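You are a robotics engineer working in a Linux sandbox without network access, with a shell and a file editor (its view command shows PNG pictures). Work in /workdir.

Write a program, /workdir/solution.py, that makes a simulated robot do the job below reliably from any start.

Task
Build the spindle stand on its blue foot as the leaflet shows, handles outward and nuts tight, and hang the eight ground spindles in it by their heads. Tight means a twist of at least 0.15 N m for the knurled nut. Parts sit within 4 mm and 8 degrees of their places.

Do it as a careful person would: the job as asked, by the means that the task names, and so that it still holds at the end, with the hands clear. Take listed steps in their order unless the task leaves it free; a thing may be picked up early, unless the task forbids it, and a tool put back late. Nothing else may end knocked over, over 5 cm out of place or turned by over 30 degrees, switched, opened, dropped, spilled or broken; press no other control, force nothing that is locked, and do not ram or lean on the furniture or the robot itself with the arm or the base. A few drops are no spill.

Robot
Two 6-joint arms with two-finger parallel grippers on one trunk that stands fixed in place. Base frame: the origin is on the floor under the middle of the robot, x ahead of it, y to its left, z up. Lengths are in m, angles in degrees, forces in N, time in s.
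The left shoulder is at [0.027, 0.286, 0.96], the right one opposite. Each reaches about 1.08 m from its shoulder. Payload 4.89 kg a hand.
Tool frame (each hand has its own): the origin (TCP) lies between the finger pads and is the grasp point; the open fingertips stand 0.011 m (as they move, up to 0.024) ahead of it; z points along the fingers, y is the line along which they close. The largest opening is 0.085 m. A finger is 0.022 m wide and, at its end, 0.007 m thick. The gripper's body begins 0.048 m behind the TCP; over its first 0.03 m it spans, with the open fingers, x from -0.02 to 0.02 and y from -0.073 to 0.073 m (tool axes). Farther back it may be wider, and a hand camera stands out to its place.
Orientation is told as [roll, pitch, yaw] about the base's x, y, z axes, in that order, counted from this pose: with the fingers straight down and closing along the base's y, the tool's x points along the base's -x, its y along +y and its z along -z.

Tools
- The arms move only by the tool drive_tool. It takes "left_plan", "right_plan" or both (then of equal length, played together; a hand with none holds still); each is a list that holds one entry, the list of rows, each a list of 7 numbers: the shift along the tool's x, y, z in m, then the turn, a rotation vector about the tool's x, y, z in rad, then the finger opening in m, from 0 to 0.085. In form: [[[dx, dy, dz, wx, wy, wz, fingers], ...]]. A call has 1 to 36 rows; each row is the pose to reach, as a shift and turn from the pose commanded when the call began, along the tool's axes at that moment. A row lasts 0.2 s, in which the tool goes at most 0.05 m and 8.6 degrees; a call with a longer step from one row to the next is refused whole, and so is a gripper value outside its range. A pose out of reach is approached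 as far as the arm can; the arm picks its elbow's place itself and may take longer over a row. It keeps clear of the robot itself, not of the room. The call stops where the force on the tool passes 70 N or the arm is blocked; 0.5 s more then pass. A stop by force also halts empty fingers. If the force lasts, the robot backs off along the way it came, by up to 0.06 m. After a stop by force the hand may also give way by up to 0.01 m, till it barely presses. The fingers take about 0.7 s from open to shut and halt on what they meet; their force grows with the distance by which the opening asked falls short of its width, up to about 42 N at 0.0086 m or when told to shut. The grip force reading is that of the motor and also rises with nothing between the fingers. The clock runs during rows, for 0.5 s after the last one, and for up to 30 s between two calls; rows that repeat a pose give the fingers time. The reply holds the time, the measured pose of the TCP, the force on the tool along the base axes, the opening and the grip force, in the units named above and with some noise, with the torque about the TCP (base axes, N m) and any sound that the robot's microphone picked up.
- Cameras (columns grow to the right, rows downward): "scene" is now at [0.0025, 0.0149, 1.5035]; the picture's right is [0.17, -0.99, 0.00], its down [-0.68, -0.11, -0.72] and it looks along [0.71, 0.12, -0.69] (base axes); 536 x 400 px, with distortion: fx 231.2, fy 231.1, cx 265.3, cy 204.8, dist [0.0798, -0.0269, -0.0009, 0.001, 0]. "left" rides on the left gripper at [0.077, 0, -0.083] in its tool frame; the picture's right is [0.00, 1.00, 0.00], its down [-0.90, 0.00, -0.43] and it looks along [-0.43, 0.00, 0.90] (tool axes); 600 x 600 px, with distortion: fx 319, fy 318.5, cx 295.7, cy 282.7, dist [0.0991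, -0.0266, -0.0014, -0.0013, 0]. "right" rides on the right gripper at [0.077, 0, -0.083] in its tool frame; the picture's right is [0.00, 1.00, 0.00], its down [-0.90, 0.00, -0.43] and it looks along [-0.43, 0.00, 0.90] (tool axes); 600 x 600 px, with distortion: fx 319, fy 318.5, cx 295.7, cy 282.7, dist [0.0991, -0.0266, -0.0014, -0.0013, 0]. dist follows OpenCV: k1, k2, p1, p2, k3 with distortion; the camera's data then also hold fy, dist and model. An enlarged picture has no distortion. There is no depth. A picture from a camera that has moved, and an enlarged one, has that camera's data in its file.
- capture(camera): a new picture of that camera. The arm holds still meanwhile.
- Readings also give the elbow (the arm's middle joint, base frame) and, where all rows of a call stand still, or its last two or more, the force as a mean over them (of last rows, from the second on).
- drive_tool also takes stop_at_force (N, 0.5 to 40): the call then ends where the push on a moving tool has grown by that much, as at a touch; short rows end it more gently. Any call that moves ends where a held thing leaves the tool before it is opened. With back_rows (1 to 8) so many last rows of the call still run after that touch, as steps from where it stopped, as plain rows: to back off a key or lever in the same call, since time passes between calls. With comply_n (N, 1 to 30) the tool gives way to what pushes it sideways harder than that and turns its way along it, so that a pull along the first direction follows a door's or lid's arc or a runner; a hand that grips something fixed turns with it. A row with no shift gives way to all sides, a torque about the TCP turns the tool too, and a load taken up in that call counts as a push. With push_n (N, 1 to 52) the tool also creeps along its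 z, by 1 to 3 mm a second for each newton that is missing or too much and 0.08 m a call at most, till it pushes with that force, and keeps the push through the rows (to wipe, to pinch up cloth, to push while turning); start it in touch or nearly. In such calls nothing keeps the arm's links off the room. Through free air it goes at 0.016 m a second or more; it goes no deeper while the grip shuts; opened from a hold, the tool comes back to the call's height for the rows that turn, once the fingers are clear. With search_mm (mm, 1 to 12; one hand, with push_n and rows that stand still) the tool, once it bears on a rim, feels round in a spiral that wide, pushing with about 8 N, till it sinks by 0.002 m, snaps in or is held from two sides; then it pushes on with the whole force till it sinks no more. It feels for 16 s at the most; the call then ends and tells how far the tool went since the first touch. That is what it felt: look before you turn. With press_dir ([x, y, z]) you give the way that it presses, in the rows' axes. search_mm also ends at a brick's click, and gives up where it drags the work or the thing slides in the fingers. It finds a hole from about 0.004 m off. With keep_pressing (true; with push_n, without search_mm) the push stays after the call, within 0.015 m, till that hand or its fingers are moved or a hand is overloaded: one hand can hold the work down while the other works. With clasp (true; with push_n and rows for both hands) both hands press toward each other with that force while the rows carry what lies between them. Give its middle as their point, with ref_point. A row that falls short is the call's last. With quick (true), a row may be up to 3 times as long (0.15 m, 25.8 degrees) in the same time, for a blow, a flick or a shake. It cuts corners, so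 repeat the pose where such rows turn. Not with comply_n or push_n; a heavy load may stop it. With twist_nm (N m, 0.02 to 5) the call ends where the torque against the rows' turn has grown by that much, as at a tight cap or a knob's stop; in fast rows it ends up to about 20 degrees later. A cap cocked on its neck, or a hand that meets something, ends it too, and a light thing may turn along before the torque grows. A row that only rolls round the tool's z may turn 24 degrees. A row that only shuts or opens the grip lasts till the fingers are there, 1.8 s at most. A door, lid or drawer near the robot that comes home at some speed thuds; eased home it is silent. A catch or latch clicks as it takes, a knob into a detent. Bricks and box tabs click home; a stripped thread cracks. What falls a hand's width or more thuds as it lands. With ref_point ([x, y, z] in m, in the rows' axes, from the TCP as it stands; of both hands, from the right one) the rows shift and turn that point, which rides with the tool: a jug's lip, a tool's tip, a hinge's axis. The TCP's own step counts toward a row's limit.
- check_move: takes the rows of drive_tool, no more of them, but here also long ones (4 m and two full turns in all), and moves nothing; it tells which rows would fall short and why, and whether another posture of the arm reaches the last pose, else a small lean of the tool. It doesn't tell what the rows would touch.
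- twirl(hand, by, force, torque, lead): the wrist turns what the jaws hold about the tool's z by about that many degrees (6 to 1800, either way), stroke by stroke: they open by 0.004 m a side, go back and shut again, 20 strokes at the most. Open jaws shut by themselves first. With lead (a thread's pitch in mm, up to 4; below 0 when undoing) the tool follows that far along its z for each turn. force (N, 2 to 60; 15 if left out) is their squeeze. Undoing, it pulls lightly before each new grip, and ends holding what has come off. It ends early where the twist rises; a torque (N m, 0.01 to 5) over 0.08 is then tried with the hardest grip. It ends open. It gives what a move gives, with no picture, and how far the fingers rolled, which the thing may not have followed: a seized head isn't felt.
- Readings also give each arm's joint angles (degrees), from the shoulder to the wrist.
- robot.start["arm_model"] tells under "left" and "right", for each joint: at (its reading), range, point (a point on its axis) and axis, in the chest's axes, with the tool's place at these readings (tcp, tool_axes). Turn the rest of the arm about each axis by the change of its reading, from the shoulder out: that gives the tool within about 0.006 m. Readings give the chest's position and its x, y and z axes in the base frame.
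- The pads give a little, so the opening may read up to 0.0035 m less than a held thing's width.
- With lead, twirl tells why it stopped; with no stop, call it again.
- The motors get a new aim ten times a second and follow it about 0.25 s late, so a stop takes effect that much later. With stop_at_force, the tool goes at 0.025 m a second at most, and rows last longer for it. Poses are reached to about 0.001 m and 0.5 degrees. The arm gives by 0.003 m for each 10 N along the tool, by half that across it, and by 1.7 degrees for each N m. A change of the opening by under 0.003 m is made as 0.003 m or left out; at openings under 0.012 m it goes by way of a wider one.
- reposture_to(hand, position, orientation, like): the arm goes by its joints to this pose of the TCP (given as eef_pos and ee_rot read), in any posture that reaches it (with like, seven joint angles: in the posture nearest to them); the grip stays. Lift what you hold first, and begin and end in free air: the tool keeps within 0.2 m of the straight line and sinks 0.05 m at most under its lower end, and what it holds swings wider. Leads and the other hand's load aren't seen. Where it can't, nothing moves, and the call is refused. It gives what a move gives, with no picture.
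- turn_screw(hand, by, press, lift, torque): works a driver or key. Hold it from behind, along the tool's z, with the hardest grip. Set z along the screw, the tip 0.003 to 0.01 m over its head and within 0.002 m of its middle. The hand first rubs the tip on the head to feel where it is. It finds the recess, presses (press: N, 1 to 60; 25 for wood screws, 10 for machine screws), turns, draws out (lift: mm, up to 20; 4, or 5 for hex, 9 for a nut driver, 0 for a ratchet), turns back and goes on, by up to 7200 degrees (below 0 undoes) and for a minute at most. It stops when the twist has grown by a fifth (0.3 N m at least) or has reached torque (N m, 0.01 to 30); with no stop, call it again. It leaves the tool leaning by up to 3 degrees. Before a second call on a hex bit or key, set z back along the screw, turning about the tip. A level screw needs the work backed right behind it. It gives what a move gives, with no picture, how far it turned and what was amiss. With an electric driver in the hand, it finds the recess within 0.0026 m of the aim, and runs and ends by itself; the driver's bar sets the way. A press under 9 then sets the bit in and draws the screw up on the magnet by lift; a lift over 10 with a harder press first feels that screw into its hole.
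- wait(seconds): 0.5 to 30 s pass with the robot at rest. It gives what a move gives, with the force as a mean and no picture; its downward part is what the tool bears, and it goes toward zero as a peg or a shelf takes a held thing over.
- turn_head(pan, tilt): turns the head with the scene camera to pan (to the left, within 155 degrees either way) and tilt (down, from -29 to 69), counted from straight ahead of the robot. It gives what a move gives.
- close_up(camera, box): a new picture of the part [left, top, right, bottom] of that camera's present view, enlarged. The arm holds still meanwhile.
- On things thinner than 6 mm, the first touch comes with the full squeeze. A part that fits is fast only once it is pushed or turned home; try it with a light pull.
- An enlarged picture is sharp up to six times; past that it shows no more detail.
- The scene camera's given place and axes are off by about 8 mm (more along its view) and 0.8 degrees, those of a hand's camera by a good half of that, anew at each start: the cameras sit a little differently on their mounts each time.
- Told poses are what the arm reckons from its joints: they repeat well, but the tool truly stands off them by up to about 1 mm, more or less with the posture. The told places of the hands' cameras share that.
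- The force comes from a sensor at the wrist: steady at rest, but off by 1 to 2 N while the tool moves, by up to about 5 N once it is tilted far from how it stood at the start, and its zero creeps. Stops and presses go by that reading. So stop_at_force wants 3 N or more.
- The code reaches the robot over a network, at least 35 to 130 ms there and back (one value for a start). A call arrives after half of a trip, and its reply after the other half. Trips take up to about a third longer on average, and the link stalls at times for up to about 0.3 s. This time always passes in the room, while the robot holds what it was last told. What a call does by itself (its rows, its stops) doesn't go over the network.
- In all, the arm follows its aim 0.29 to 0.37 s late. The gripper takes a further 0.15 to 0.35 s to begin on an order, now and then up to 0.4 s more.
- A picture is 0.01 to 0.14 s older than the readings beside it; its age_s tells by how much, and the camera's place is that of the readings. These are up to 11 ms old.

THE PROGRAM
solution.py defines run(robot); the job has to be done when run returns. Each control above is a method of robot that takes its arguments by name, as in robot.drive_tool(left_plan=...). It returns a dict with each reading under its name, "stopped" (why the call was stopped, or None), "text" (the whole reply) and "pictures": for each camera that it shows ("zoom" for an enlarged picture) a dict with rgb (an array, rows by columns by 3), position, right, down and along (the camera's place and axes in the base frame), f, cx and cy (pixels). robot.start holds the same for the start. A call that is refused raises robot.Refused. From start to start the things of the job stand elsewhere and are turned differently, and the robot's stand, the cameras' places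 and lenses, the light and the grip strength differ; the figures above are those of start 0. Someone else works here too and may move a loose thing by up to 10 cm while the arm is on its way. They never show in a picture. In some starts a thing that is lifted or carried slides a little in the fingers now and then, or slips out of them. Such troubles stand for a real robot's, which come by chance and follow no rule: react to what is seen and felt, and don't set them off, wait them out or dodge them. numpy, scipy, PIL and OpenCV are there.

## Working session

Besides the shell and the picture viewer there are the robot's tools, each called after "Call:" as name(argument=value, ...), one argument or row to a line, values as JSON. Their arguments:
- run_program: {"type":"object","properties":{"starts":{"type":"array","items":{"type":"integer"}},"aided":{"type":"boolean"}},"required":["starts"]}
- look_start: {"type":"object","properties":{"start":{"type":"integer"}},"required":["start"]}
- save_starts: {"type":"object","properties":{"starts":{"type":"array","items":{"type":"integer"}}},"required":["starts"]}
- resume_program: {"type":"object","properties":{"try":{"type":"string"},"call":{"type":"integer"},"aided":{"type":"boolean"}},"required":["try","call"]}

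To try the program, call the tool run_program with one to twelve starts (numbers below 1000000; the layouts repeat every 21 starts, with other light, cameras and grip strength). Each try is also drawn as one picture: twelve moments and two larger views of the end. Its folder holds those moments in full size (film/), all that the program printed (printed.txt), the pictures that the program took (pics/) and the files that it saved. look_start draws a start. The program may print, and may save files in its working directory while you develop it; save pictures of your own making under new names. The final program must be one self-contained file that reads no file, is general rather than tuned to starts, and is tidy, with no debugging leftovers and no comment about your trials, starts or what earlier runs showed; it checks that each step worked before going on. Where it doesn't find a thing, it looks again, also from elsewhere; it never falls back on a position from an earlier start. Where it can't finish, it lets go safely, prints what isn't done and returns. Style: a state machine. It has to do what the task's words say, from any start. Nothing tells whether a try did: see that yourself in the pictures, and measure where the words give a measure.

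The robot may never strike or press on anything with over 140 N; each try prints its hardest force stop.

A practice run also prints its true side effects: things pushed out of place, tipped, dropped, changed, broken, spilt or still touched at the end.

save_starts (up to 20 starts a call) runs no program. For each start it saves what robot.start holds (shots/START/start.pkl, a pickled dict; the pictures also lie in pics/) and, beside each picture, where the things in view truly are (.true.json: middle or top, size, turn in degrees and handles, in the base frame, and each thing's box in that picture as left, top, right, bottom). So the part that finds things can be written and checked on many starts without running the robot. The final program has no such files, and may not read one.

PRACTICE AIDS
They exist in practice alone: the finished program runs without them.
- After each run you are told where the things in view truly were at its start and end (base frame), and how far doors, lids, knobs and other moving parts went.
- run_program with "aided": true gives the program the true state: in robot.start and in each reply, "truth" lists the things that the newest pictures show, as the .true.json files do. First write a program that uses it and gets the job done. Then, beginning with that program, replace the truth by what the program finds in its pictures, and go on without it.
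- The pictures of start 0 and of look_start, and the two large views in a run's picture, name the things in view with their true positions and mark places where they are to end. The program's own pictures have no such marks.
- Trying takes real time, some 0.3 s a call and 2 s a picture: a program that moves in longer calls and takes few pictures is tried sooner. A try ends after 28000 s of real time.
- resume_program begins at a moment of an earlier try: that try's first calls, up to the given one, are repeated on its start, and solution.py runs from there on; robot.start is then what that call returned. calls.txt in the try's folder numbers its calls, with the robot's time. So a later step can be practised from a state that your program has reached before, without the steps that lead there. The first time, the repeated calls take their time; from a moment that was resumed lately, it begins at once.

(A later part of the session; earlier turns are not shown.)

Call:
run_program(
  starts=[42,43,44,45,46,47,48,49,50,51,53,58],
  aided=true,
)

```text
start 42: the program ran to its end; ended at 1900 s after 756 calls; force stops 0; side effects: none; picture: runs/025_start42/film.png
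truly, at the start (base frame, m): stand foot middle [0.812, 0.118, 0.757], turned -110.0 degrees; hole plate middle [0.883, 0.45, 0.775], turned -84.0 degrees; lifting handle middle [0.703, 0.542, 0.754], turned -136.0 degrees; lifting handle middle [0.737, 0.363, 0.754], turned -84.0 degrees; stand leg middle [0.77, -0.094, 0.83], turned -89.0 degrees; stand leg middle [0.772, -0.154, 0.83], turned -89.0 degrees; stand leg middle [0.773, -0.214, 0.83], turned -89.0 degrees; stand leg middle [0.775, -0.274, 0.83], turned -89.0 degrees; ground spindle middle [0.89, -0.069, 0.772], turned -89.0 degrees; ground spindle middle [0.89, -0.101, 0.772], turned -89.0 degrees; ground spindle middle [0.891, -0.133, 0.772], turned -89.0 degrees; ground spindle middle [0.892, -0.165, 0.772], turned -89.0 degrees; ground spindle middle [0.893, -0.197, 0.772], turned -89.0 degrees; ground spindle middle [0.893, -0.229, 0.772], turned -89.0 degrees; ground spindle middle [0.894, -0.261, 0.772], turned -89.0 degrees; ground spindle middle [0.895, -0.293, 0.772], turned -89.0 degrees
truly, at the end (base frame, m): stand foot middle [0.744, 0.127, 0.757], turned -90.0 degrees; hole plate middle [0.744, 0.127, 0.877], turned -89.0 degrees; lifting handle middle [0.743, 0.238, 0.884], turned 91.0 degrees; lifting handle middle [0.745, 0.016, 0.884], turned -90.0 degrees; stand leg middle [0.793, 0.222, 0.824], turned -1.0 degrees; stand leg middle [0.795, 0.032, 0.824], turned -1.0 degrees; stand leg middle [0.693, 0.221, 0.824], turned -1.0 degrees; stand leg middle [0.695, 0.032, 0.824], turned -90.0 degrees; ground spindle middle [0.765, 0.181, 0.836], turned 2.0 degrees; ground spindle middle [0.766, 0.145, 0.836], turned 8.0 degrees; ground spindle middle [0.766, 0.109, 0.836], turned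 1.0 degrees; ground spindle middle [0.766, 0.073, 0.836], turned -1.0 degrees; ground spindle middle [0.722, 0.181, 0.836], turned 1.0 degrees; ground spindle middle [0.722, 0.145, 0.836], turned -10.0 degrees; ground spindle middle [0.723, 0.108, 0.836], turned 11.0 degrees; ground spindle middle [0.722, 0.073, 0.836], turned 11.0 degrees

start 43: the program ran to its end; ended at 2058 s after 884 calls; force stops 0; side effects: none; picture: runs/025_start43/film.png
truly, at the start (base frame, m): stand foot middle [0.782, 0.113, 0.757], turned 154.0 degrees; hole plate middle [0.846, 0.438, 0.775], turned -86.0 degrees; lifting handle middle [0.637, 0.563, 0.754], turned -140.0 degrees; lifting handle middle [0.714, 0.402, 0.754], turned -82.0 degrees; stand leg middle [0.715, -0.09, 0.83], turned -90.0 degrees; stand leg middle [0.715, -0.15, 0.83], turned -90.0 degrees; stand leg middle [0.715, -0.21, 0.83], turned -90.0 degrees; stand leg middle [0.715, -0.27, 0.83], turned -90.0 degrees; ground spindle middle [0.835, -0.068, 0.772], turned -90.0 degrees; ground spindle middle [0.835, -0.1, 0.772], turned -90.0 degrees; ground spindle middle [0.835, -0.132, 0.772], turned -90.0 degrees; ground spindle middle [0.835, -0.164, 0.772], turned -90.0 degrees; ground spindle middle [0.835, -0.196, 0.772], turned -90.0 degrees; ground spindle middle [0.835, -0.228, 0.772], turned -90.0 degrees; ground spindle middle [0.835, -0.26, 0.772], turned -90.0 degrees; ground spindle middle [0.835, -0.292, 0.772], turned -90.0 degrees
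truly, at the end (base frame, m): stand foot middle [0.698, 0.128, 0.757], turned 90.0 degrees; hole plate middle [0.698, 0.128, 0.877], turned -90.0 degrees; lifting handle middle [0.698, 0.238, 0.884], turned 90.0 degrees; lifting handle middle [0.698, 0.017, 0.884], turned -90.0 degrees; stand leg middle [0.748, 0.223, 0.824], turned -1.0 degrees; stand leg middle [0.749, 0.033, 0.824], turned -1.0 degrees; stand leg middle [0.648, 0.223, 0.824], turned -2.0 degrees; stand leg middle [0.648, 0.033, 0.824], turned -92.0 degrees; ground spindle middle [0.72, 0.182, 0.836], turned 4.0 degrees; ground spindle middle [0.721, 0.146, 0.836], turned 7.0 degrees; ground spindle middle [0.72, 0.11, 0.836], turned -6.0 degrees; ground spindle middle [0.72, 0.074, 0.836], turned 0.0 degrees; ground spindle middle [0.676, 0.183, 0.836], turned 1.0 degrees; ground spindle middle [0.675, 0.145, 0.836], turned 0.0 degrees; ground spindle middle [0.676, 0.11, 0.836], turned 0.0 degrees; ground spindle middle [0.676, 0.074, 0.836], turned 3.0 degrees
#272 #272 the right arm was stopped: stopped in row 25 (right hand): the held thing left the tool; the commanded po
#272 TURN_NUT: the right arm was stopped: stopped in row 25 (right hand): the held thing left the tool; the command
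#442 SET_NUT: the nut has left the hand
#538 FETCH_NUT: the nut is no longer where it was

start 44: the program ran to its end; ended at 1537 s after 547 calls; force stops 0; side effects: none; picture: runs/025_start44/film.png
truly, at the start (base frame, m): stand foot middle [0.805, 0.167, 0.757], turned 117.0 degrees; hole plate middle [0.881, 0.471, 0.775], turned -90.0 degrees; lifting handle middle [0.695, 0.621, 0.753], turned 175.0 degrees; lifting handle middle [0.726, 0.401, 0.754], turned -90.0 degrees; stand leg middle [0.794, -0.057, 0.83], turned -93.0 degrees; stand leg middle [0.792, -0.116, 0.83], turned -93.0 degrees; stand leg middle [0.789, -0.176, 0.83], turned -93.0 degrees; stand leg middle [0.786, -0.236, 0.83], turned -93.0 degrees; ground spindle middle [0.915, -0.04, 0.772], turned -93.0 degrees; ground spindle middle [0.914, -0.072, 0.772], turned -93.0 degrees; ground spindle middle [0.912, -0.104, 0.772], turned -93.0 degrees; ground spindle middle [0.911, -0.136, 0.772], turned -93.0 degrees; ground spindle middle [0.909, -0.168, 0.772], turned -93.0 degrees; ground spindle middle [0.908, -0.2, 0.772], turned -93.0 degrees; ground spindle middle [0.906, -0.232, 0.772], turned -93.0 degrees; ground spindle middle [0.905, -0.264, 0.772], turned -93.0 degrees
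truly, at the end (base frame, m): stand foot middle [0.74, 0.163, 0.757], turned 90.0 degrees; hole plate middle [0.74, 0.163, 0.877], turned -90.0 degrees; lifting handle middle [0.739, 0.274, 0.884], turned 90.0 degrees; lifting handle middle [0.741, 0.053, 0.884], turned -89.0 degrees; stand leg middle [0.69, 0.258, 0.824], turned 0.0 degrees; stand leg middle [0.691, 0.068, 0.824], turned -91.0 degrees; ground spindle middle [0.786, -0.343, 0.75], turned -14.0 degrees; ground spindle middle [0.914, -0.071, 0.772], turned -93.0 degrees; ground spindle middle [0.913, -0.103, 0.772], turned -93.0 degrees; ground spindle middle [0.911, -0.135, 0.772], turned -93.0 degrees; ground spindle middle [0.91, -0.166, 0.772], turned -93.0 degrees; ground spindle middle [0.908, -0.198, 0.772], turned -93.0 degrees; ground spindle middle [0.907, -0.23, 0.772], turned -93.0 degrees; ground spindle middle [0.905, -0.262, 0.772], turned -93.0 degrees; knurled nut middle [0.789, 0.259, 0.897], turned -130.0 degrees; knurled nut middle [0.79, 0.069, 0.897], turned -94.0 degrees
#526 PASS_SPINDLE: the left arm cannot reach its goal
#528 PASS_SPINDLE: the left arm cannot reach its goal
#530 PASS_SPINDLE: the left arm cannot reach its goal
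#532 PASS_SPINDLE: the left arm cannot reach its goal
#534 PASS_SPINDLE: the left arm cannot reach its goal
#536 PASS_SPINDLE: the left arm cannot reach its goal
#536 Not done: 8 x spindle

start 45: the program ran to its end; ended at 1907 s after 751 calls; force stops 0; side effects: none; picture: runs/025_start45/film.png
truly, at the start (base frame, m): stand foot middle [0.75, 0.158, 0.757], turned 154.0 degrees; hole plate middle [0.885, 0.483, 0.775], turned -92.0 degrees; lifting handle middle [0.71, 0.598, 0.754], turned 57.0 degrees; lifting handle middle [0.735, 0.383, 0.754], turned 123.0 degrees; stand leg middle [0.715, -0.04, 0.83], turned -90.0 degrees; stand leg middle [0.715, -0.1, 0.83], turned -90.0 degrees; stand leg middle [0.715, -0.16, 0.83], turned -90.0 degrees; stand leg middle [0.715, -0.22, 0.83], turned -90.0 degrees; ground spindle middle [0.835, -0.018, 0.772], turned -90.0 degrees; ground spindle middle [0.835, -0.05, 0.772], turned -90.0 degrees; ground spindle middle [0.835, -0.082, 0.772], turned -90.0 degrees; ground spindle middle [0.835, -0.114, 0.772], turned -90.0 degrees; ground spindle middle [0.835, -0.146, 0.772], turned -90.0 degrees; ground spindle middle [0.835, -0.178, 0.772], turned -90.0 degrees; ground spindle middle [0.835, -0.21, 0.772], turned -90.0 degrees; ground spindle middle [0.835, -0.242, 0.772], turned -90.0 degrees
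truly, at the end (base frame, m): stand foot middle [0.709, 0.169, 0.757], turned 93.0 degrees; hole plate middle [0.709, 0.169, 0.877], turned -86.0 degrees; lifting handle middle [0.716, 0.058, 0.884], turned -86.0 degrees; lifting handle middle [0.701, 0.28, 0.884], turned 93.0 degrees; stand leg middle [0.753, 0.267, 0.824], turned 3.0 degrees; stand leg middle [0.653, 0.261, 0.824], turned 2.0 degrees; stand leg middle [0.665, 0.072, 0.824], turned -88.0 degrees; ground spindle middle [0.728, 0.224, 0.836], turned 3.0 degrees; ground spindle middle [0.73, 0.189, 0.836], turned 4.0 degrees; ground spindle middle [0.732, 0.152, 0.836], turned 4.0 degrees; ground spindle middle [0.735, 0.117, 0.836], turned 5.0 degrees; ground spindle middle [0.684, 0.221, 0.836], turned 4.0 degrees; ground spindle middle [0.686, 0.185, 0.836], turned 3.0 degrees; ground spindle middle [0.688, 0.149, 0.836], turned 4.0 degrees; ground spindle middle [0.691, 0.114, 0.836], turned 4.0 degrees; knurled nut middle [0.753, 0.267, 0.897], turned 51.0 degrees

start 46: the program ran to its end; ended at 1862 s after 742 calls; force stops 0; side effects: none; picture: runs/025_start46/film.png
truly, at the start (base frame, m): stand foot middle [0.828, 0.169, 0.757], turned 28.0 degrees; hole plate middle [0.957, 0.514, 0.775], turned -89.0 degrees; lifting handle middle [0.777, 0.53, 0.754], turned -90.0 degrees; lifting handle middle [0.804, 0.44, 0.754], turned -89.0 degrees; stand leg middle [0.779, -0.046, 0.83], turned -98.0 degrees; stand leg middle [0.77, -0.105, 0.83], turned -98.0 degrees; stand leg middle [0.761, -0.165, 0.83], turned -98.0 degrees; stand leg middle [0.752, -0.224, 0.83], turned -98.0 degrees; ground spindle middle [0.9, -0.042, 0.772], turned -98.0 degrees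; ground spindle middle [0.896, -0.073, 0.772], turned -98.0 degrees; ground spindle middle [0.891, -0.105, 0.772], turned -98.0 degrees; ground spindle middle [0.886, -0.137, 0.772], turned -98.0 degrees; ground spindle middle [0.882, -0.168, 0.772], turned -98.0 degrees; ground spindle middle [0.877, -0.2, 0.772], turned -98.0 degrees; ground spindle middle [0.872, -0.232, 0.772], turned -98.0 degrees; ground spindle middle [0.868, -0.263, 0.772], turned -98.0 degrees
truly, at the end (base frame, m): stand foot middle [0.739, 0.186, 0.757], turned 89.0 degrees; hole plate middle [0.739, 0.186, 0.877], turned -90.0 degrees; lifting handle middle [0.739, 0.075, 0.884], turned -90.0 degrees; lifting handle middle [0.739, 0.296, 0.884], turned 89.0 degrees; stand leg middle [0.79, 0.28, 0.824], turned -1.0 degrees; stand leg middle [0.69, 0.281, 0.824], turned -2.0 degrees; stand leg middle [0.689, 0.091, 0.824], turned -91.0 degrees; ground spindle middle [0.762, 0.239, 0.836], turned 6.0 degrees; ground spindle middle [0.762, 0.203, 0.836], turned 6.0 degrees; ground spindle middle [0.762, 0.167, 0.836], turned 11.0 degrees; ground spindle middle [0.761, 0.131, 0.836], turned 7.0 degrees; ground spindle middle [0.718, 0.239, 0.836], turned 6.0 degrees; ground spindle middle [0.718, 0.204, 0.836], turned 2.0 degrees; ground spindle middle [0.717, 0.167, 0.836], turned 1.0 degrees; ground spindle middle [0.717, 0.131, 0.836], turned 6.0 degrees; knurled nut middle [0.79, 0.28, 0.897], turned 101.0 degrees

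start 47: the program ran to its end; ended at 2927 s after 820 calls; force stops 0; side effects: none; picture: runs/025_start47/film.png
truly, at the start (base frame, m): stand foot middle [0.824, 0.244, 0.757], turned 16.0 degrees; hole plate middle [0.894, 0.516, 0.775], turned -94.0 degrees; lifting handle middle [0.667, 0.63, 0.753], turned -6.0 degrees; lifting handle middle [0.787, 0.509, 0.754], turned 177.0 degrees; stand leg middle [0.765, 0.01, 0.83], turned -90.0 degrees; stand leg middle [0.765, -0.05, 0.83], turned -90.0 degrees; stand leg middle [0.765, -0.11, 0.83], turned -90.0 degrees; stand leg middle [0.765, -0.17, 0.83], turned -90.0 degrees; ground spindle middle [0.885, 0.032, 0.772], turned -90.0 degrees; ground spindle middle [0.885, 0.0, 0.772], turned -90.0 degrees; ground spindle middle [0.885, -0.032, 0.772], turned -90.0 degrees; ground spindle middle [0.885, -0.064, 0.772], turned -90.0 degrees; ground spindle middle [0.885, -0.096, 0.772], turned -90.0 degrees; ground spindle middle [0.885, -0.128, 0.772], turned -90.0 degrees; ground spindle middle [0.885, -0.16, 0.772], turned -90.0 degrees; ground spindle middle [0.885, -0.192, 0.772], turned -90.0 degrees
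truly, at the end (base frame, m): stand foot middle [0.744, 0.222, 0.757], turned 88.0 degrees; hole plate middle [0.743, 0.222, 0.877], turned -92.0 degrees; lifting handle middle [0.748, 0.333, 0.884], turned 87.0 degrees; lifting handle middle [0.739, 0.112, 0.884], turned -92.0 degrees; stand leg middle [0.798, 0.315, 0.824], turned -4.0 degrees; stand leg middle [0.698, 0.319, 0.824], turned -3.0 degrees; stand leg middle [0.69, 0.129, 0.824], turned -94.0 degrees; ground spindle middle [0.768, 0.276, 0.836], turned -16.0 degrees; ground spindle middle [0.766, 0.24, 0.836], turned -4.0 degrees; ground spindle middle [0.765, 0.204, 0.836], turned -5.0 degrees; ground spindle middle [0.764, 0.168, 0.836], turned -7.0 degrees; ground spindle middle [0.724, 0.278, 0.836], turned 3.0 degrees; ground spindle middle [0.722, 0.241, 0.836], turned -4.0 degrees; ground spindle middle [0.721, 0.205, 0.836], turned -5.0 degrees; ground spindle middle [0.719, 0.17, 0.836], turned -8.0 degrees; knurled nut middle [0.798, 0.315, 0.897], turned 40.0 degrees
#195 SEAT_PLATE: the plate has left the hand
#216 FETCH_PLATE: the fingers met something
#377 TIGHTEN_NUT: the nut is not tight
#503 TIGHTEN_NUT: the nut is not tight

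start 48: the program ran to its end; ended at 2037 s after 895 calls; force stops 0; side effects: none; picture: runs/025_start48/film.png
truly, at the start (base frame, m): stand foot middle [0.696, 0.176, 0.757], turned 176.0 degrees; hole plate middle [0.787, 0.529, 0.775], turned -88.0 degrees; lifting handle middle [0.675, 0.611, 0.754], turned 36.0 degrees; lifting handle middle [0.637, 0.37, 0.752], turned 7.0 degrees; stand leg middle [0.709, 0.005, 0.83], turned -92.0 degrees; stand leg middle [0.708, -0.055, 0.83], turned -92.0 degrees; stand leg middle [0.706, -0.115, 0.83], turned -92.0 degrees; stand leg middle [0.704, -0.175, 0.83], turned -92.0 degrees; ground spindle middle [0.83, 0.024, 0.772], turned -92.0 degrees; ground spindle middle [0.829, -0.008, 0.772], turned -92.0 degrees; ground spindle middle [0.828, -0.04, 0.772], turned -92.0 degrees; ground spindle middle [0.827, -0.072, 0.772], turned -92.0 degrees; ground spindle middle [0.826, -0.104, 0.772], turned -92.0 degrees; ground spindle middle [0.826, -0.136, 0.772], turned -92.0 degrees; ground spindle middle [0.825, -0.168, 0.772], turned -92.0 degrees; ground spindle middle [0.824, -0.2, 0.772], turned -92.0 degrees
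truly, at the end (base frame, m): stand foot middle [0.704, 0.196, 0.757], turned 90.0 degrees; hole plate middle [0.704, 0.196, 0.877], turned -89.0 degrees; lifting handle middle [0.705, 0.086, 0.884], turned -90.0 degrees; lifting handle middle [0.704, 0.307, 0.884], turned 90.0 degrees; stand leg middle [0.754, 0.291, 0.824], turned -1.0 degrees; stand leg middle [0.654, 0.291, 0.824], turned 0.0 degrees; stand leg middle [0.655, 0.101, 0.824], turned -92.0 degrees; ground spindle middle [0.726, 0.251, 0.836], turned 14.0 degrees; ground spindle middle [0.727, 0.215, 0.836], turned 13.0 degrees; ground spindle middle [0.727, 0.179, 0.836], turned 13.0 degrees; ground spindle middle [0.727, 0.143, 0.836], turned 12.0 degrees; ground spindle middle [0.682, 0.25, 0.836], turned 13.0 degrees; ground spindle middle [0.683, 0.214, 0.836], turned 9.0 degrees; ground spindle middle [0.683, 0.178, 0.836], turned 5.0 degrees; ground spindle middle [0.684, 0.142, 0.836], turned 6.0 degrees; knurled nut middle [0.754, 0.291, 0.897], turned -84.0 degrees
#360 #360 the left arm was stopped: stopped in row 5 (left hand): the held thing left the tool; the commanded pose 
#360 SET_NUT: the left arm was stopped: stopped in row 5 (left hand): the held thing left the tool; the commanded p
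#512 #512 the left arm was stopped: stopped in row 7 (left hand): the held thing left the tool; the commanded pose 
#512 SET_NUT: the left arm was stopped: stopped in row 7 (left hand): the held thing left the tool; the commanded p

start 49: the program ran to its end; ended at 417 s after 290 calls; force stops 0; side effects: none; picture: runs/025_start49/film.png
truly, at the start (base frame, m): stand foot middle [0.878, 0.189, 0.757], turned -93.0 degrees; hole plate middle [0.9, 0.506, 0.775], turned -95.0 degrees; lifting handle middle [0.738, 0.618, 0.754], turned 49.0 degrees; lifting handle middle [0.727, 0.38, 0.754], turned -16.0 degrees; stand leg middle [0.759, -0.032, 0.83], turned -83.0 degrees; stand leg middle [0.766, -0.091, 0.83], turned -83.0 degrees; stand leg middle [0.773, -0.151, 0.83], turned -83.0 degrees; stand leg middle [0.78, -0.21, 0.83], turned -83.0 degrees; ground spindle middle [0.875, 0.004, 0.772], turned -83.0 degrees; ground spindle middle [0.879, -0.027, 0.772], turned -83.0 degrees; ground spindle middle [0.883, -0.059, 0.772], turned -83.0 degrees; ground spindle middle [0.887, -0.091, 0.772], turned -83.0 degrees; ground spindle middle [0.89, -0.123, 0.772], turned -83.0 degrees; ground spindle middle [0.894, -0.155, 0.772], turned -83.0 degrees; ground spindle middle [0.898, -0.186, 0.772], turned -83.0 degrees; ground spindle middle [0.902, -0.218, 0.772], turned -83.0 degrees
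truly, at the end (base frame, m): stand foot middle [0.745, 0.174, 0.757], turned -89.0 degrees; hole plate middle [1.017, 0.498, 0.759], turned -99.0 degrees; lifting handle middle [0.738, 0.618, 0.754], turned 49.0 degrees; lifting handle middle [0.727, 0.38, 0.754], turned -16.0 degrees; stand leg middle [0.794, 0.27, 0.824], turned 1.0 degrees; stand leg middle [0.796, 0.08, 0.824], turned 0.0 degrees; stand leg middle [0.694, 0.269, 0.824], turned 1.0 degrees; stand leg middle [0.696, 0.079, 0.824], turned -90.0 degrees; ground spindle middle [0.875, 0.004, 0.772], turned -83.0 degrees; ground spindle middle [0.879, -0.027, 0.772], turned -83.0 degrees; ground spindle middle [0.883, -0.059, 0.772], turned -83.0 degrees; ground spindle middle [0.886, -0.091, 0.772], turned -83.0 degrees; ground spindle middle [0.89, -0.123, 0.772], turned -83.0 degrees; ground spindle middle [0.894, -0.155, 0.772], turned -83.0 degrees; ground spindle middle [0.898, -0.186, 0.772], turned -83.0 degrees; ground spindle middle [0.902, -0.218, 0.772], turned -83.0 degrees
#190 SEAT_PLATE: the plate has left the hand
#212 FETCH_PLATE: the plate was not found
#231 FETCH_PLATE: the plate was not found
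#250 FETCH_PLATE: the plate was not found
#269 FETCH_PLATE: the plate was not found
#288 FETCH_PLATE: the plate was not found
#288 Not done: 1 x plate, 2 x handle, 4 x nut, 8 x spindle

start 50: the program ran to its end; ended at 2531 s after 814 calls; force stops 0; side effects: none; picture: runs/025_start50/film.png
truly, at the start (base frame, m): stand foot middle [0.832, 0.227, 0.757], turned -160.0 degrees; hole plate middle [0.9, 0.572, 0.775], turned -86.0 degrees; lifting handle middle [0.716, 0.672, 0.754], turned 88.0 degrees; lifting handle middle [0.75, 0.491, 0.754], turned -86.0 degrees; stand leg middle [0.765, 0.01, 0.83], turned -90.0 degrees; stand leg middle [0.765, -0.05, 0.83], turned -90.0 degrees; stand leg middle [0.765, -0.11, 0.83], turned -90.0 degrees; stand leg middle [0.765, -0.17, 0.83], turned -90.0 degrees; ground spindle middle [0.885, 0.032, 0.772], turned -90.0 degrees; ground spindle middle [0.885, 0.0, 0.772], turned -90.0 degrees; ground spindle middle [0.885, -0.032, 0.772], turned -90.0 degrees; ground spindle middle [0.885, -0.064, 0.772], turned -90.0 degrees; ground spindle middle [0.885, -0.096, 0.772], turned -90.0 degrees; ground spindle middle [0.885, -0.128, 0.772], turned -90.0 degrees; ground spindle middle [0.885, -0.16, 0.772], turned -90.0 degrees; ground spindle middle [0.885, -0.192, 0.772], turned -90.0 degrees
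truly, at the end (base frame, m): stand foot middle [0.747, 0.227, 0.757], turned -95.0 degrees; hole plate middle [0.746, 0.228, 0.877], turned -95.0 degrees; lifting handle middle [0.737, 0.117, 0.884], turned -95.0 degrees; lifting handle middle [0.755, 0.337, 0.884], turned 85.0 degrees; stand leg middle [0.804, 0.318, 0.824], turned -6.0 degrees; stand leg middle [0.704, 0.326, 0.824], turned -5.0 degrees; stand leg middle [0.689, 0.137, 0.824], turned -96.0 degrees; ground spindle middle [0.773, 0.28, 0.836], turned 1.0 degrees; ground spindle middle [0.77, 0.244, 0.836], turned -4.0 degrees; ground spindle middle [0.767, 0.208, 0.836], turned -2.0 degrees; ground spindle middle [0.764, 0.172, 0.836], turned -23.0 degrees; ground spindle middle [0.729, 0.283, 0.836], turned -4.0 degrees; ground spindle middle [0.726, 0.248, 0.836], turned -4.0 degrees; ground spindle middle [0.723, 0.212, 0.836], turned -3.0 degrees; ground spindle middle [0.72, 0.176, 0.836], turned -2.0 degrees; knurled nut middle [0.804, 0.318, 0.897], turned -51.0 degrees
#230 FETCH_HANDLE: the handle is no longer where it was
#337 TIGHTEN_NUT: the nut is not tight
#497 TIGHTEN_NUT: the nut is not tight

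start 51: the program ran to its end; ended at 1922 s after 793 calls; force stops 0; side effects: none; picture: runs/025_start51/film.png
truly, at the start (base frame, m): stand foot middle [0.744, 0.143, 0.757], turned 6.0 degrees; hole plate middle [0.85, 0.442, 0.775], turned -86.0 degrees; lifting handle middle [0.699, 0.466, 0.754], turned 76.0 degrees; lifting handle middle [0.7, 0.361, 0.754], turned -86.0 degrees; stand leg middle [0.727, -0.079, 0.83], turned -82.0 degrees; stand leg middle [0.735, -0.138, 0.83], turned -82.0 degrees; stand leg middle [0.744, -0.197, 0.83], turned -82.0 degrees; stand leg middle [0.752, -0.257, 0.83], turned -82.0 degrees; ground spindle middle [0.843, -0.04, 0.772], turned -82.0 degrees; ground spindle middle [0.847, -0.071, 0.772], turned -82.0 degrees; ground spindle middle [0.852, -0.103, 0.772], turned -82.0 degrees; ground spindle middle [0.856, -0.135, 0.772], turned -82.0 degrees; ground spindle middle [0.861, -0.166, 0.772], turned -82.0 degrees; ground spindle middle [0.865, -0.198, 0.772], turned -82.0 degrees; ground spindle middle [0.87, -0.23, 0.772], turned -82.0 degrees; ground spindle middle [0.874, -0.261, 0.772], turned -82.0 degrees
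truly, at the end (base frame, m): stand foot middle [0.737, 0.139, 0.757], turned 90.0 degrees; hole plate middle [0.737, 0.139, 0.877], turned -90.0 degrees; lifting handle middle [0.737, 0.029, 0.884], turned -90.0 degrees; lifting handle middle [0.737, 0.25, 0.884], turned 90.0 degrees; stand leg middle [0.787, 0.234, 0.824], turned -1.0 degrees; stand leg middle [0.786, 0.044, 0.824], turned -2.0 degrees; stand leg middle [0.687, 0.234, 0.824], turned 0.0 degrees; stand leg middle [0.686, 0.045, 0.824], turned -92.0 degrees; ground spindle middle [0.759, 0.194, 0.836], turned 6.0 degrees; ground spindle middle [0.759, 0.157, 0.836], turned 4.0 degrees; ground spindle middle [0.76, 0.121, 0.836], turned 5.0 degrees; ground spindle middle [0.76, 0.086, 0.836], turned 5.0 degrees; ground spindle middle [0.715, 0.193, 0.836], turned 5.0 degrees; ground spindle middle [0.715, 0.157, 0.836], turned 6.0 degrees; ground spindle middle [0.716, 0.122, 0.836], turned 5.0 degrees; ground spindle middle [0.715, 0.086, 0.836], turned 6.0 degrees

start 53: the program ran to its end; ended at 1245 s after 571 calls; force stops 0; side effects: none; picture: runs/025_start53/film.png
truly, at the start (base frame, m): stand foot middle [0.83, 0.255, 0.757], turned -22.0 degrees; hole plate middle [0.891, 0.575, 0.775], turned -93.0 degrees; lifting handle middle [0.728, 0.707, 0.754], turned 10.0 degrees; lifting handle middle [0.736, 0.557, 0.754], turned -33.0 degrees; stand leg middle [0.765, 0.06, 0.83], turned -90.0 degrees; stand leg middle [0.765, 0.0, 0.83], turned -90.0 degrees; stand leg middle [0.765, -0.06, 0.83], turned -90.0 degrees; stand leg middle [0.765, -0.12, 0.83], turned -90.0 degrees; ground spindle middle [0.885, 0.082, 0.772], turned -90.0 degrees; ground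 spindle middle [0.885, 0.05, 0.772], turned -90.0 degrees; ground spindle middle [0.885, 0.018, 0.772], turned -90.0 degrees; ground spindle middle [0.885, -0.014, 0.772], turned -90.0 degrees; ground spindle middle [0.885, -0.046, 0.772], turned -90.0 degrees; ground spindle middle [0.885, -0.078, 0.772], turned -90.0 degrees; ground spindle middle [0.885, -0.11, 0.772], turned -90.0 degrees; ground spindle middle [0.885, -0.142, 0.772], turned -90.0 degrees
truly, at the end (base frame, m): stand foot middle [0.74, 0.276, 0.757], turned -90.0 degrees; hole plate middle [0.74, 0.276, 0.877], turned -90.0 degrees; lifting handle middle [0.741, 0.165, 0.884], turned -90.0 degrees; lifting handle middle [0.739, 0.387, 0.884], turned 91.0 degrees; stand leg middle [0.79, 0.371, 0.824], turned -1.0 degrees; stand leg middle [0.791, 0.182, 0.824], turned -1.0 degrees; stand leg middle [0.69, 0.371, 0.824], turned 0.0 degrees; stand leg middle [0.691, 0.181, 0.824], turned -90.0 degrees; ground spindle middle [0.885, 0.082, 0.772], turned -90.0 degrees; ground spindle middle [0.885, 0.05, 0.772], turned -90.0 degrees; ground spindle middle [0.885, 0.018, 0.772], turned -90.0 degrees; ground spindle middle [0.885, -0.014, 0.772], turned -90.0 degrees; ground spindle middle [0.885, -0.046, 0.772], turned -90.0 degrees; ground spindle middle [0.885, -0.078, 0.772], turned -90.0 degrees; ground spindle middle [0.885, -0.11, 0.772], turned -90.0 degrees; ground spindle middle [0.885, -0.142, 0.772], turned -90.0 degrees
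#354 FETCH_NUT: the fingers met something
#396 FETCH_NUT: the fingers met something
#440 FETCH_NUT: the fingers met something
#481 FETCH_NUT: the fingers met something
#526 FETCH_NUT: the fingers met something
#568 FETCH_NUT: the fingers met something
#568 Not done: 2 x nut, 8 x spindle

start 58: the program ran to its end; ended at 1885 s after 815 calls; force stops 1, the hardest at 70 N; side effects: none; picture: runs/025_start58/film.png
truly, at the start (base frame, m): stand foot middle [0.816, 0.163, 0.757], turned -87.0 degrees; hole plate middle [0.905, 0.515, 0.775], turned -79.0 degrees; lifting handle middle [0.751, 0.615, 0.754], turned 132.0 degrees; lifting handle middle [0.814, 0.407, 0.754], turned -154.0 degrees; stand leg middle [0.788, -0.038, 0.83], turned -96.0 degrees; stand leg middle [0.783, -0.098, 0.83], turned -96.0 degrees; stand leg middle [0.777, -0.158, 0.83], turned -96.0 degrees; stand leg middle [0.771, -0.217, 0.83], turned -96.0 degrees; ground spindle middle [0.91, -0.028, 0.772], turned -96.0 degrees; ground spindle middle [0.907, -0.06, 0.772], turned -96.0 degrees; ground spindle middle [0.904, -0.092, 0.772], turned -96.0 degrees; ground spindle middle [0.901, -0.124, 0.772], turned -96.0 degrees; ground spindle middle [0.897, -0.156, 0.772], turned -96.0 degrees; ground spindle middle [0.894, -0.188, 0.772], turned -96.0 degrees; ground spindle middle [0.891, -0.219, 0.772], turned -96.0 degrees; ground spindle middle [0.888, -0.251, 0.772], turned -96.0 degrees
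truly, at the end (base frame, m): stand foot middle [0.746, 0.182, 0.757], turned -90.0 degrees; hole plate middle [0.746, 0.182, 0.877], turned -89.0 degrees; lifting handle middle [0.747, 0.071, 0.884], turned -90.0 degrees; lifting handle middle [0.744, 0.292, 0.884], turned 91.0 degrees; stand leg middle [0.795, 0.277, 0.824], turned -1.0 degrees; stand leg middle [0.696, 0.276, 0.824], turned 0.0 degrees; stand leg middle [0.696, 0.086, 0.824], turned -91.0 degrees; ground spindle middle [0.768, 0.235, 0.836], turned -3.0 degrees; ground spindle middle [0.768, 0.2, 0.836], turned -4.0 degrees; ground spindle middle [0.769, 0.164, 0.836], turned -1.0 degrees; ground spindle middle [0.769, 0.128, 0.836], turned 0.0 degrees; ground spindle middle [0.724, 0.236, 0.836], turned -3.0 degrees; ground spindle middle [0.724, 0.199, 0.836], turned -3.0 degrees; ground spindle middle [0.724, 0.164, 0.836], turned 0.0 degrees; ground spindle middle [0.724, 0.127, 0.836], turned -3.0 degrees; knurled nut middle [0.795, 0.277, 0.897], turned 8.0 degrees
#79 FETCH_LEG: the leg is no longer where it was
#452 TURN_NUT: the nut is no longer where it was
```

```bash
cd /workdir && sed -n '/== #.* FETCH_PLATE/,/== #.* FETCH_HANDLE/p' runs/025_start47/log.txt | cut -c1-200 | grep -v "sits\|hangs" | head -60; echo; sed -n '/== #.* FETCH_PLATE/,$p' runs/025_start49/log.txt | cut -c1-200 | head -30
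```

```text
== #177 FETCH_PLATE t=281 real=346 cpu=19
#180 plate 0.9142 [0.8925 0.5146 0.7769] -94.2138 0.0183 0.5511
#183 plate close [0.893  0.5144 0.7771] -94.1985 0.956
#185 pinched 0.023 0.0265 [-2.2 -1.3  3.6] [ 0.09 -0.65  0.11]
#186 tipped 0.0064 [ 0.6 -1.7  0.1] [ 0.01 -0.55  0.18]
#187 lifted 0.0 [-1.3 -1.6 -0.5] [ 0.03 -0.13  0.19]
== #187 SEAT_PLATE t=301 real=366 cpu=20
#193 stand by right [0.7439 0.221  0.7716] -91.9244 0.6503
#195 the plate has left the hand
SEAT_PLATE: the plate has left the hand
== #195 RECOVER t=313 real=378 cpu=20
#203 rack [ 0.7639 -0.0808  0.7488] 0.0 0.7668
#208 stand by yellow 0.2964 [0.8326 0.3927 0.8788] -77.7754 0.1908
#208 foot [0.7421 0.221  0.7727] -91.9753 0.8925 0.6486
#208 review [0, 1, 2, 3] False [] [] [] []
== #208 FETCH_PLATE t=335 real=397 cpu=22
#211 plate 0.9055 [0.9379 0.4974 0.777 ] -90.2127 0.1943 0.5227
#214 plate close [0.9382 0.497  0.777 ] -90.2428 0.9057
#216 the fingers met something
FETCH_PLATE: the fingers met something
== #216 RECOVER t=348 real=411 cpu=22
#222 rack [ 0.7599 -0.0808  0.7488] 0.0 0.7739
#227 stand by yellow 0.3018 [0.8332 0.4008 0.8788] -79.2815 0.1756
#227 foot [0.7421 0.2207 0.7725] -91.9878 0.8946 0.6757
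#227 review [0, 1, 2, 3] False [] [] [] []
== #227 FETCH_PLATE t=370 real=430 cpu=24
#230 plate 0.9056 [0.9391 0.4974 0.777 ] -90.1843 0.1852 0.5114
#233 plate close [0.9395 0.4973 0.7769] -90.1966 0.9355
#235 pinched 0.0205 0.0265 [-2.9 -1.6  7.4] [ 0.07 -0.53  0.15]
#236 tipped 0.0061 [-1.5 -1.5 -2.4] [0.02 0.04 0.17]
#237 lifted 0.0061 [-1.1 -1.5 -3.2] [ 0.02 -0.02  0.14]
== #237 SEAT_PLATE t=389 real=451 cpu=24
#243 stand by right [0.744  0.2211 0.7717] -91.8675 0.6554
#246 plate in hand [ 1.5372  2.1955 -1.4284] 1.766 0.8021 0.9034 0.0058
#251 plate in hand [ 0.459  -0.0554 -0.0749] 0.0939 0.333 0.8693 0.0006
#252 lowered [  0.142   -0.1514 107.5272] [-2.1 -1.8 -0.1] [-0.08  0.04  0.23]
   [254 drive_tool] left hand out of reach, approached as far as the arm can: row 3 (row 3: joint 4 at its end (1 is at the shoulder); short by 0.017 m and 0.0 degrees)
#255 plate seated [-0.2657  0.0362  1.074 ] 0.2403 0.7443
== #255 FETCH_HANDLE t=413 real=486 cpu=25

== #172 FETCH_PLATE t=261 real=320 cpu=19
#175 plate 0.9072 [0.8989 0.5046 0.7766] -94.5651 0.0179 0.517
#178 plate close [0.899  0.505  0.7767] -94.6171 0.9329
#180 pinched 0.0231 0.0265 [-0.5  1.5  6.9] [-0.18 -0.3  -0.17]
#181 tipped 0.0063 [1.8 2.2 4.3] [-0.12  0.14 -0.37]
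#182 lifted 0.0 [1.3 2.3 2.5] [-0.09  0.43 -0.33]
== #182 SEAT_PLATE t=280 real=338 cpu=19
#188 stand by right [0.7456 0.173  0.7725] -89.4961 0.598
#190 the plate has left the hand
SEAT_PLATE: the plate has left the hand
== #190 RECOVER t=293 real=352 cpu=20
#198 rack [ 0.7643 -0.1228  0.7484] 8.0 0.743
#203 stand by yellow 0.1545 [0.9278 0.3911 0.8784] -25.803 0.1687
#203 foot [0.7439 0.1726 0.7739] -89.6535 0.9004 0.7331
#203 review [0, 1, 2, 3] False [] [] [] []
== #203 FETCH_PLATE t=314 real=370 cpu=21
#206 plate 0.7551 [1.0118 0.4943 0.7683] -104.1904 0.0899 0.2273
#209 plate 0.6756 [1.01   0.492  0.7723] -102.2673 0.2311 0.25
#212 plate 0.6495 [0.9982 0.4998 0.7701] -96.2379 0.4866 0.2955
#212 the plate was not found
FETCH_PLATE: the plate was not found
== #212 RECOVER t=324 real=380 cpu=22
#217 rack [ 0.7643 -0.1228  0.7484] 8.0 0.7339
#222 stand by yellow 0.1553 [0.9268 0.3898 0.8784] -27.3945 0.1548
#222 foot [0.7438 0.1727 0.7739] -89.6546 0.8973 0.7196
#222 review [0, 1, 2, 3] False [] [] [] []
== #222 FETCH_PLATE t=337 real=393 cpu=24
#225 plate 0.7525 [1.0116 0.4943 0.7683] -104.2086 0.1786 0.2102
#228 plate 0.6839 [1.0101 0.4918 0.7732] -102.321 0.1298 0.233
#231 plate 0.6477 [0.9764 0.5032 0.7741] -98.8464 0.0733 0.2784
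```

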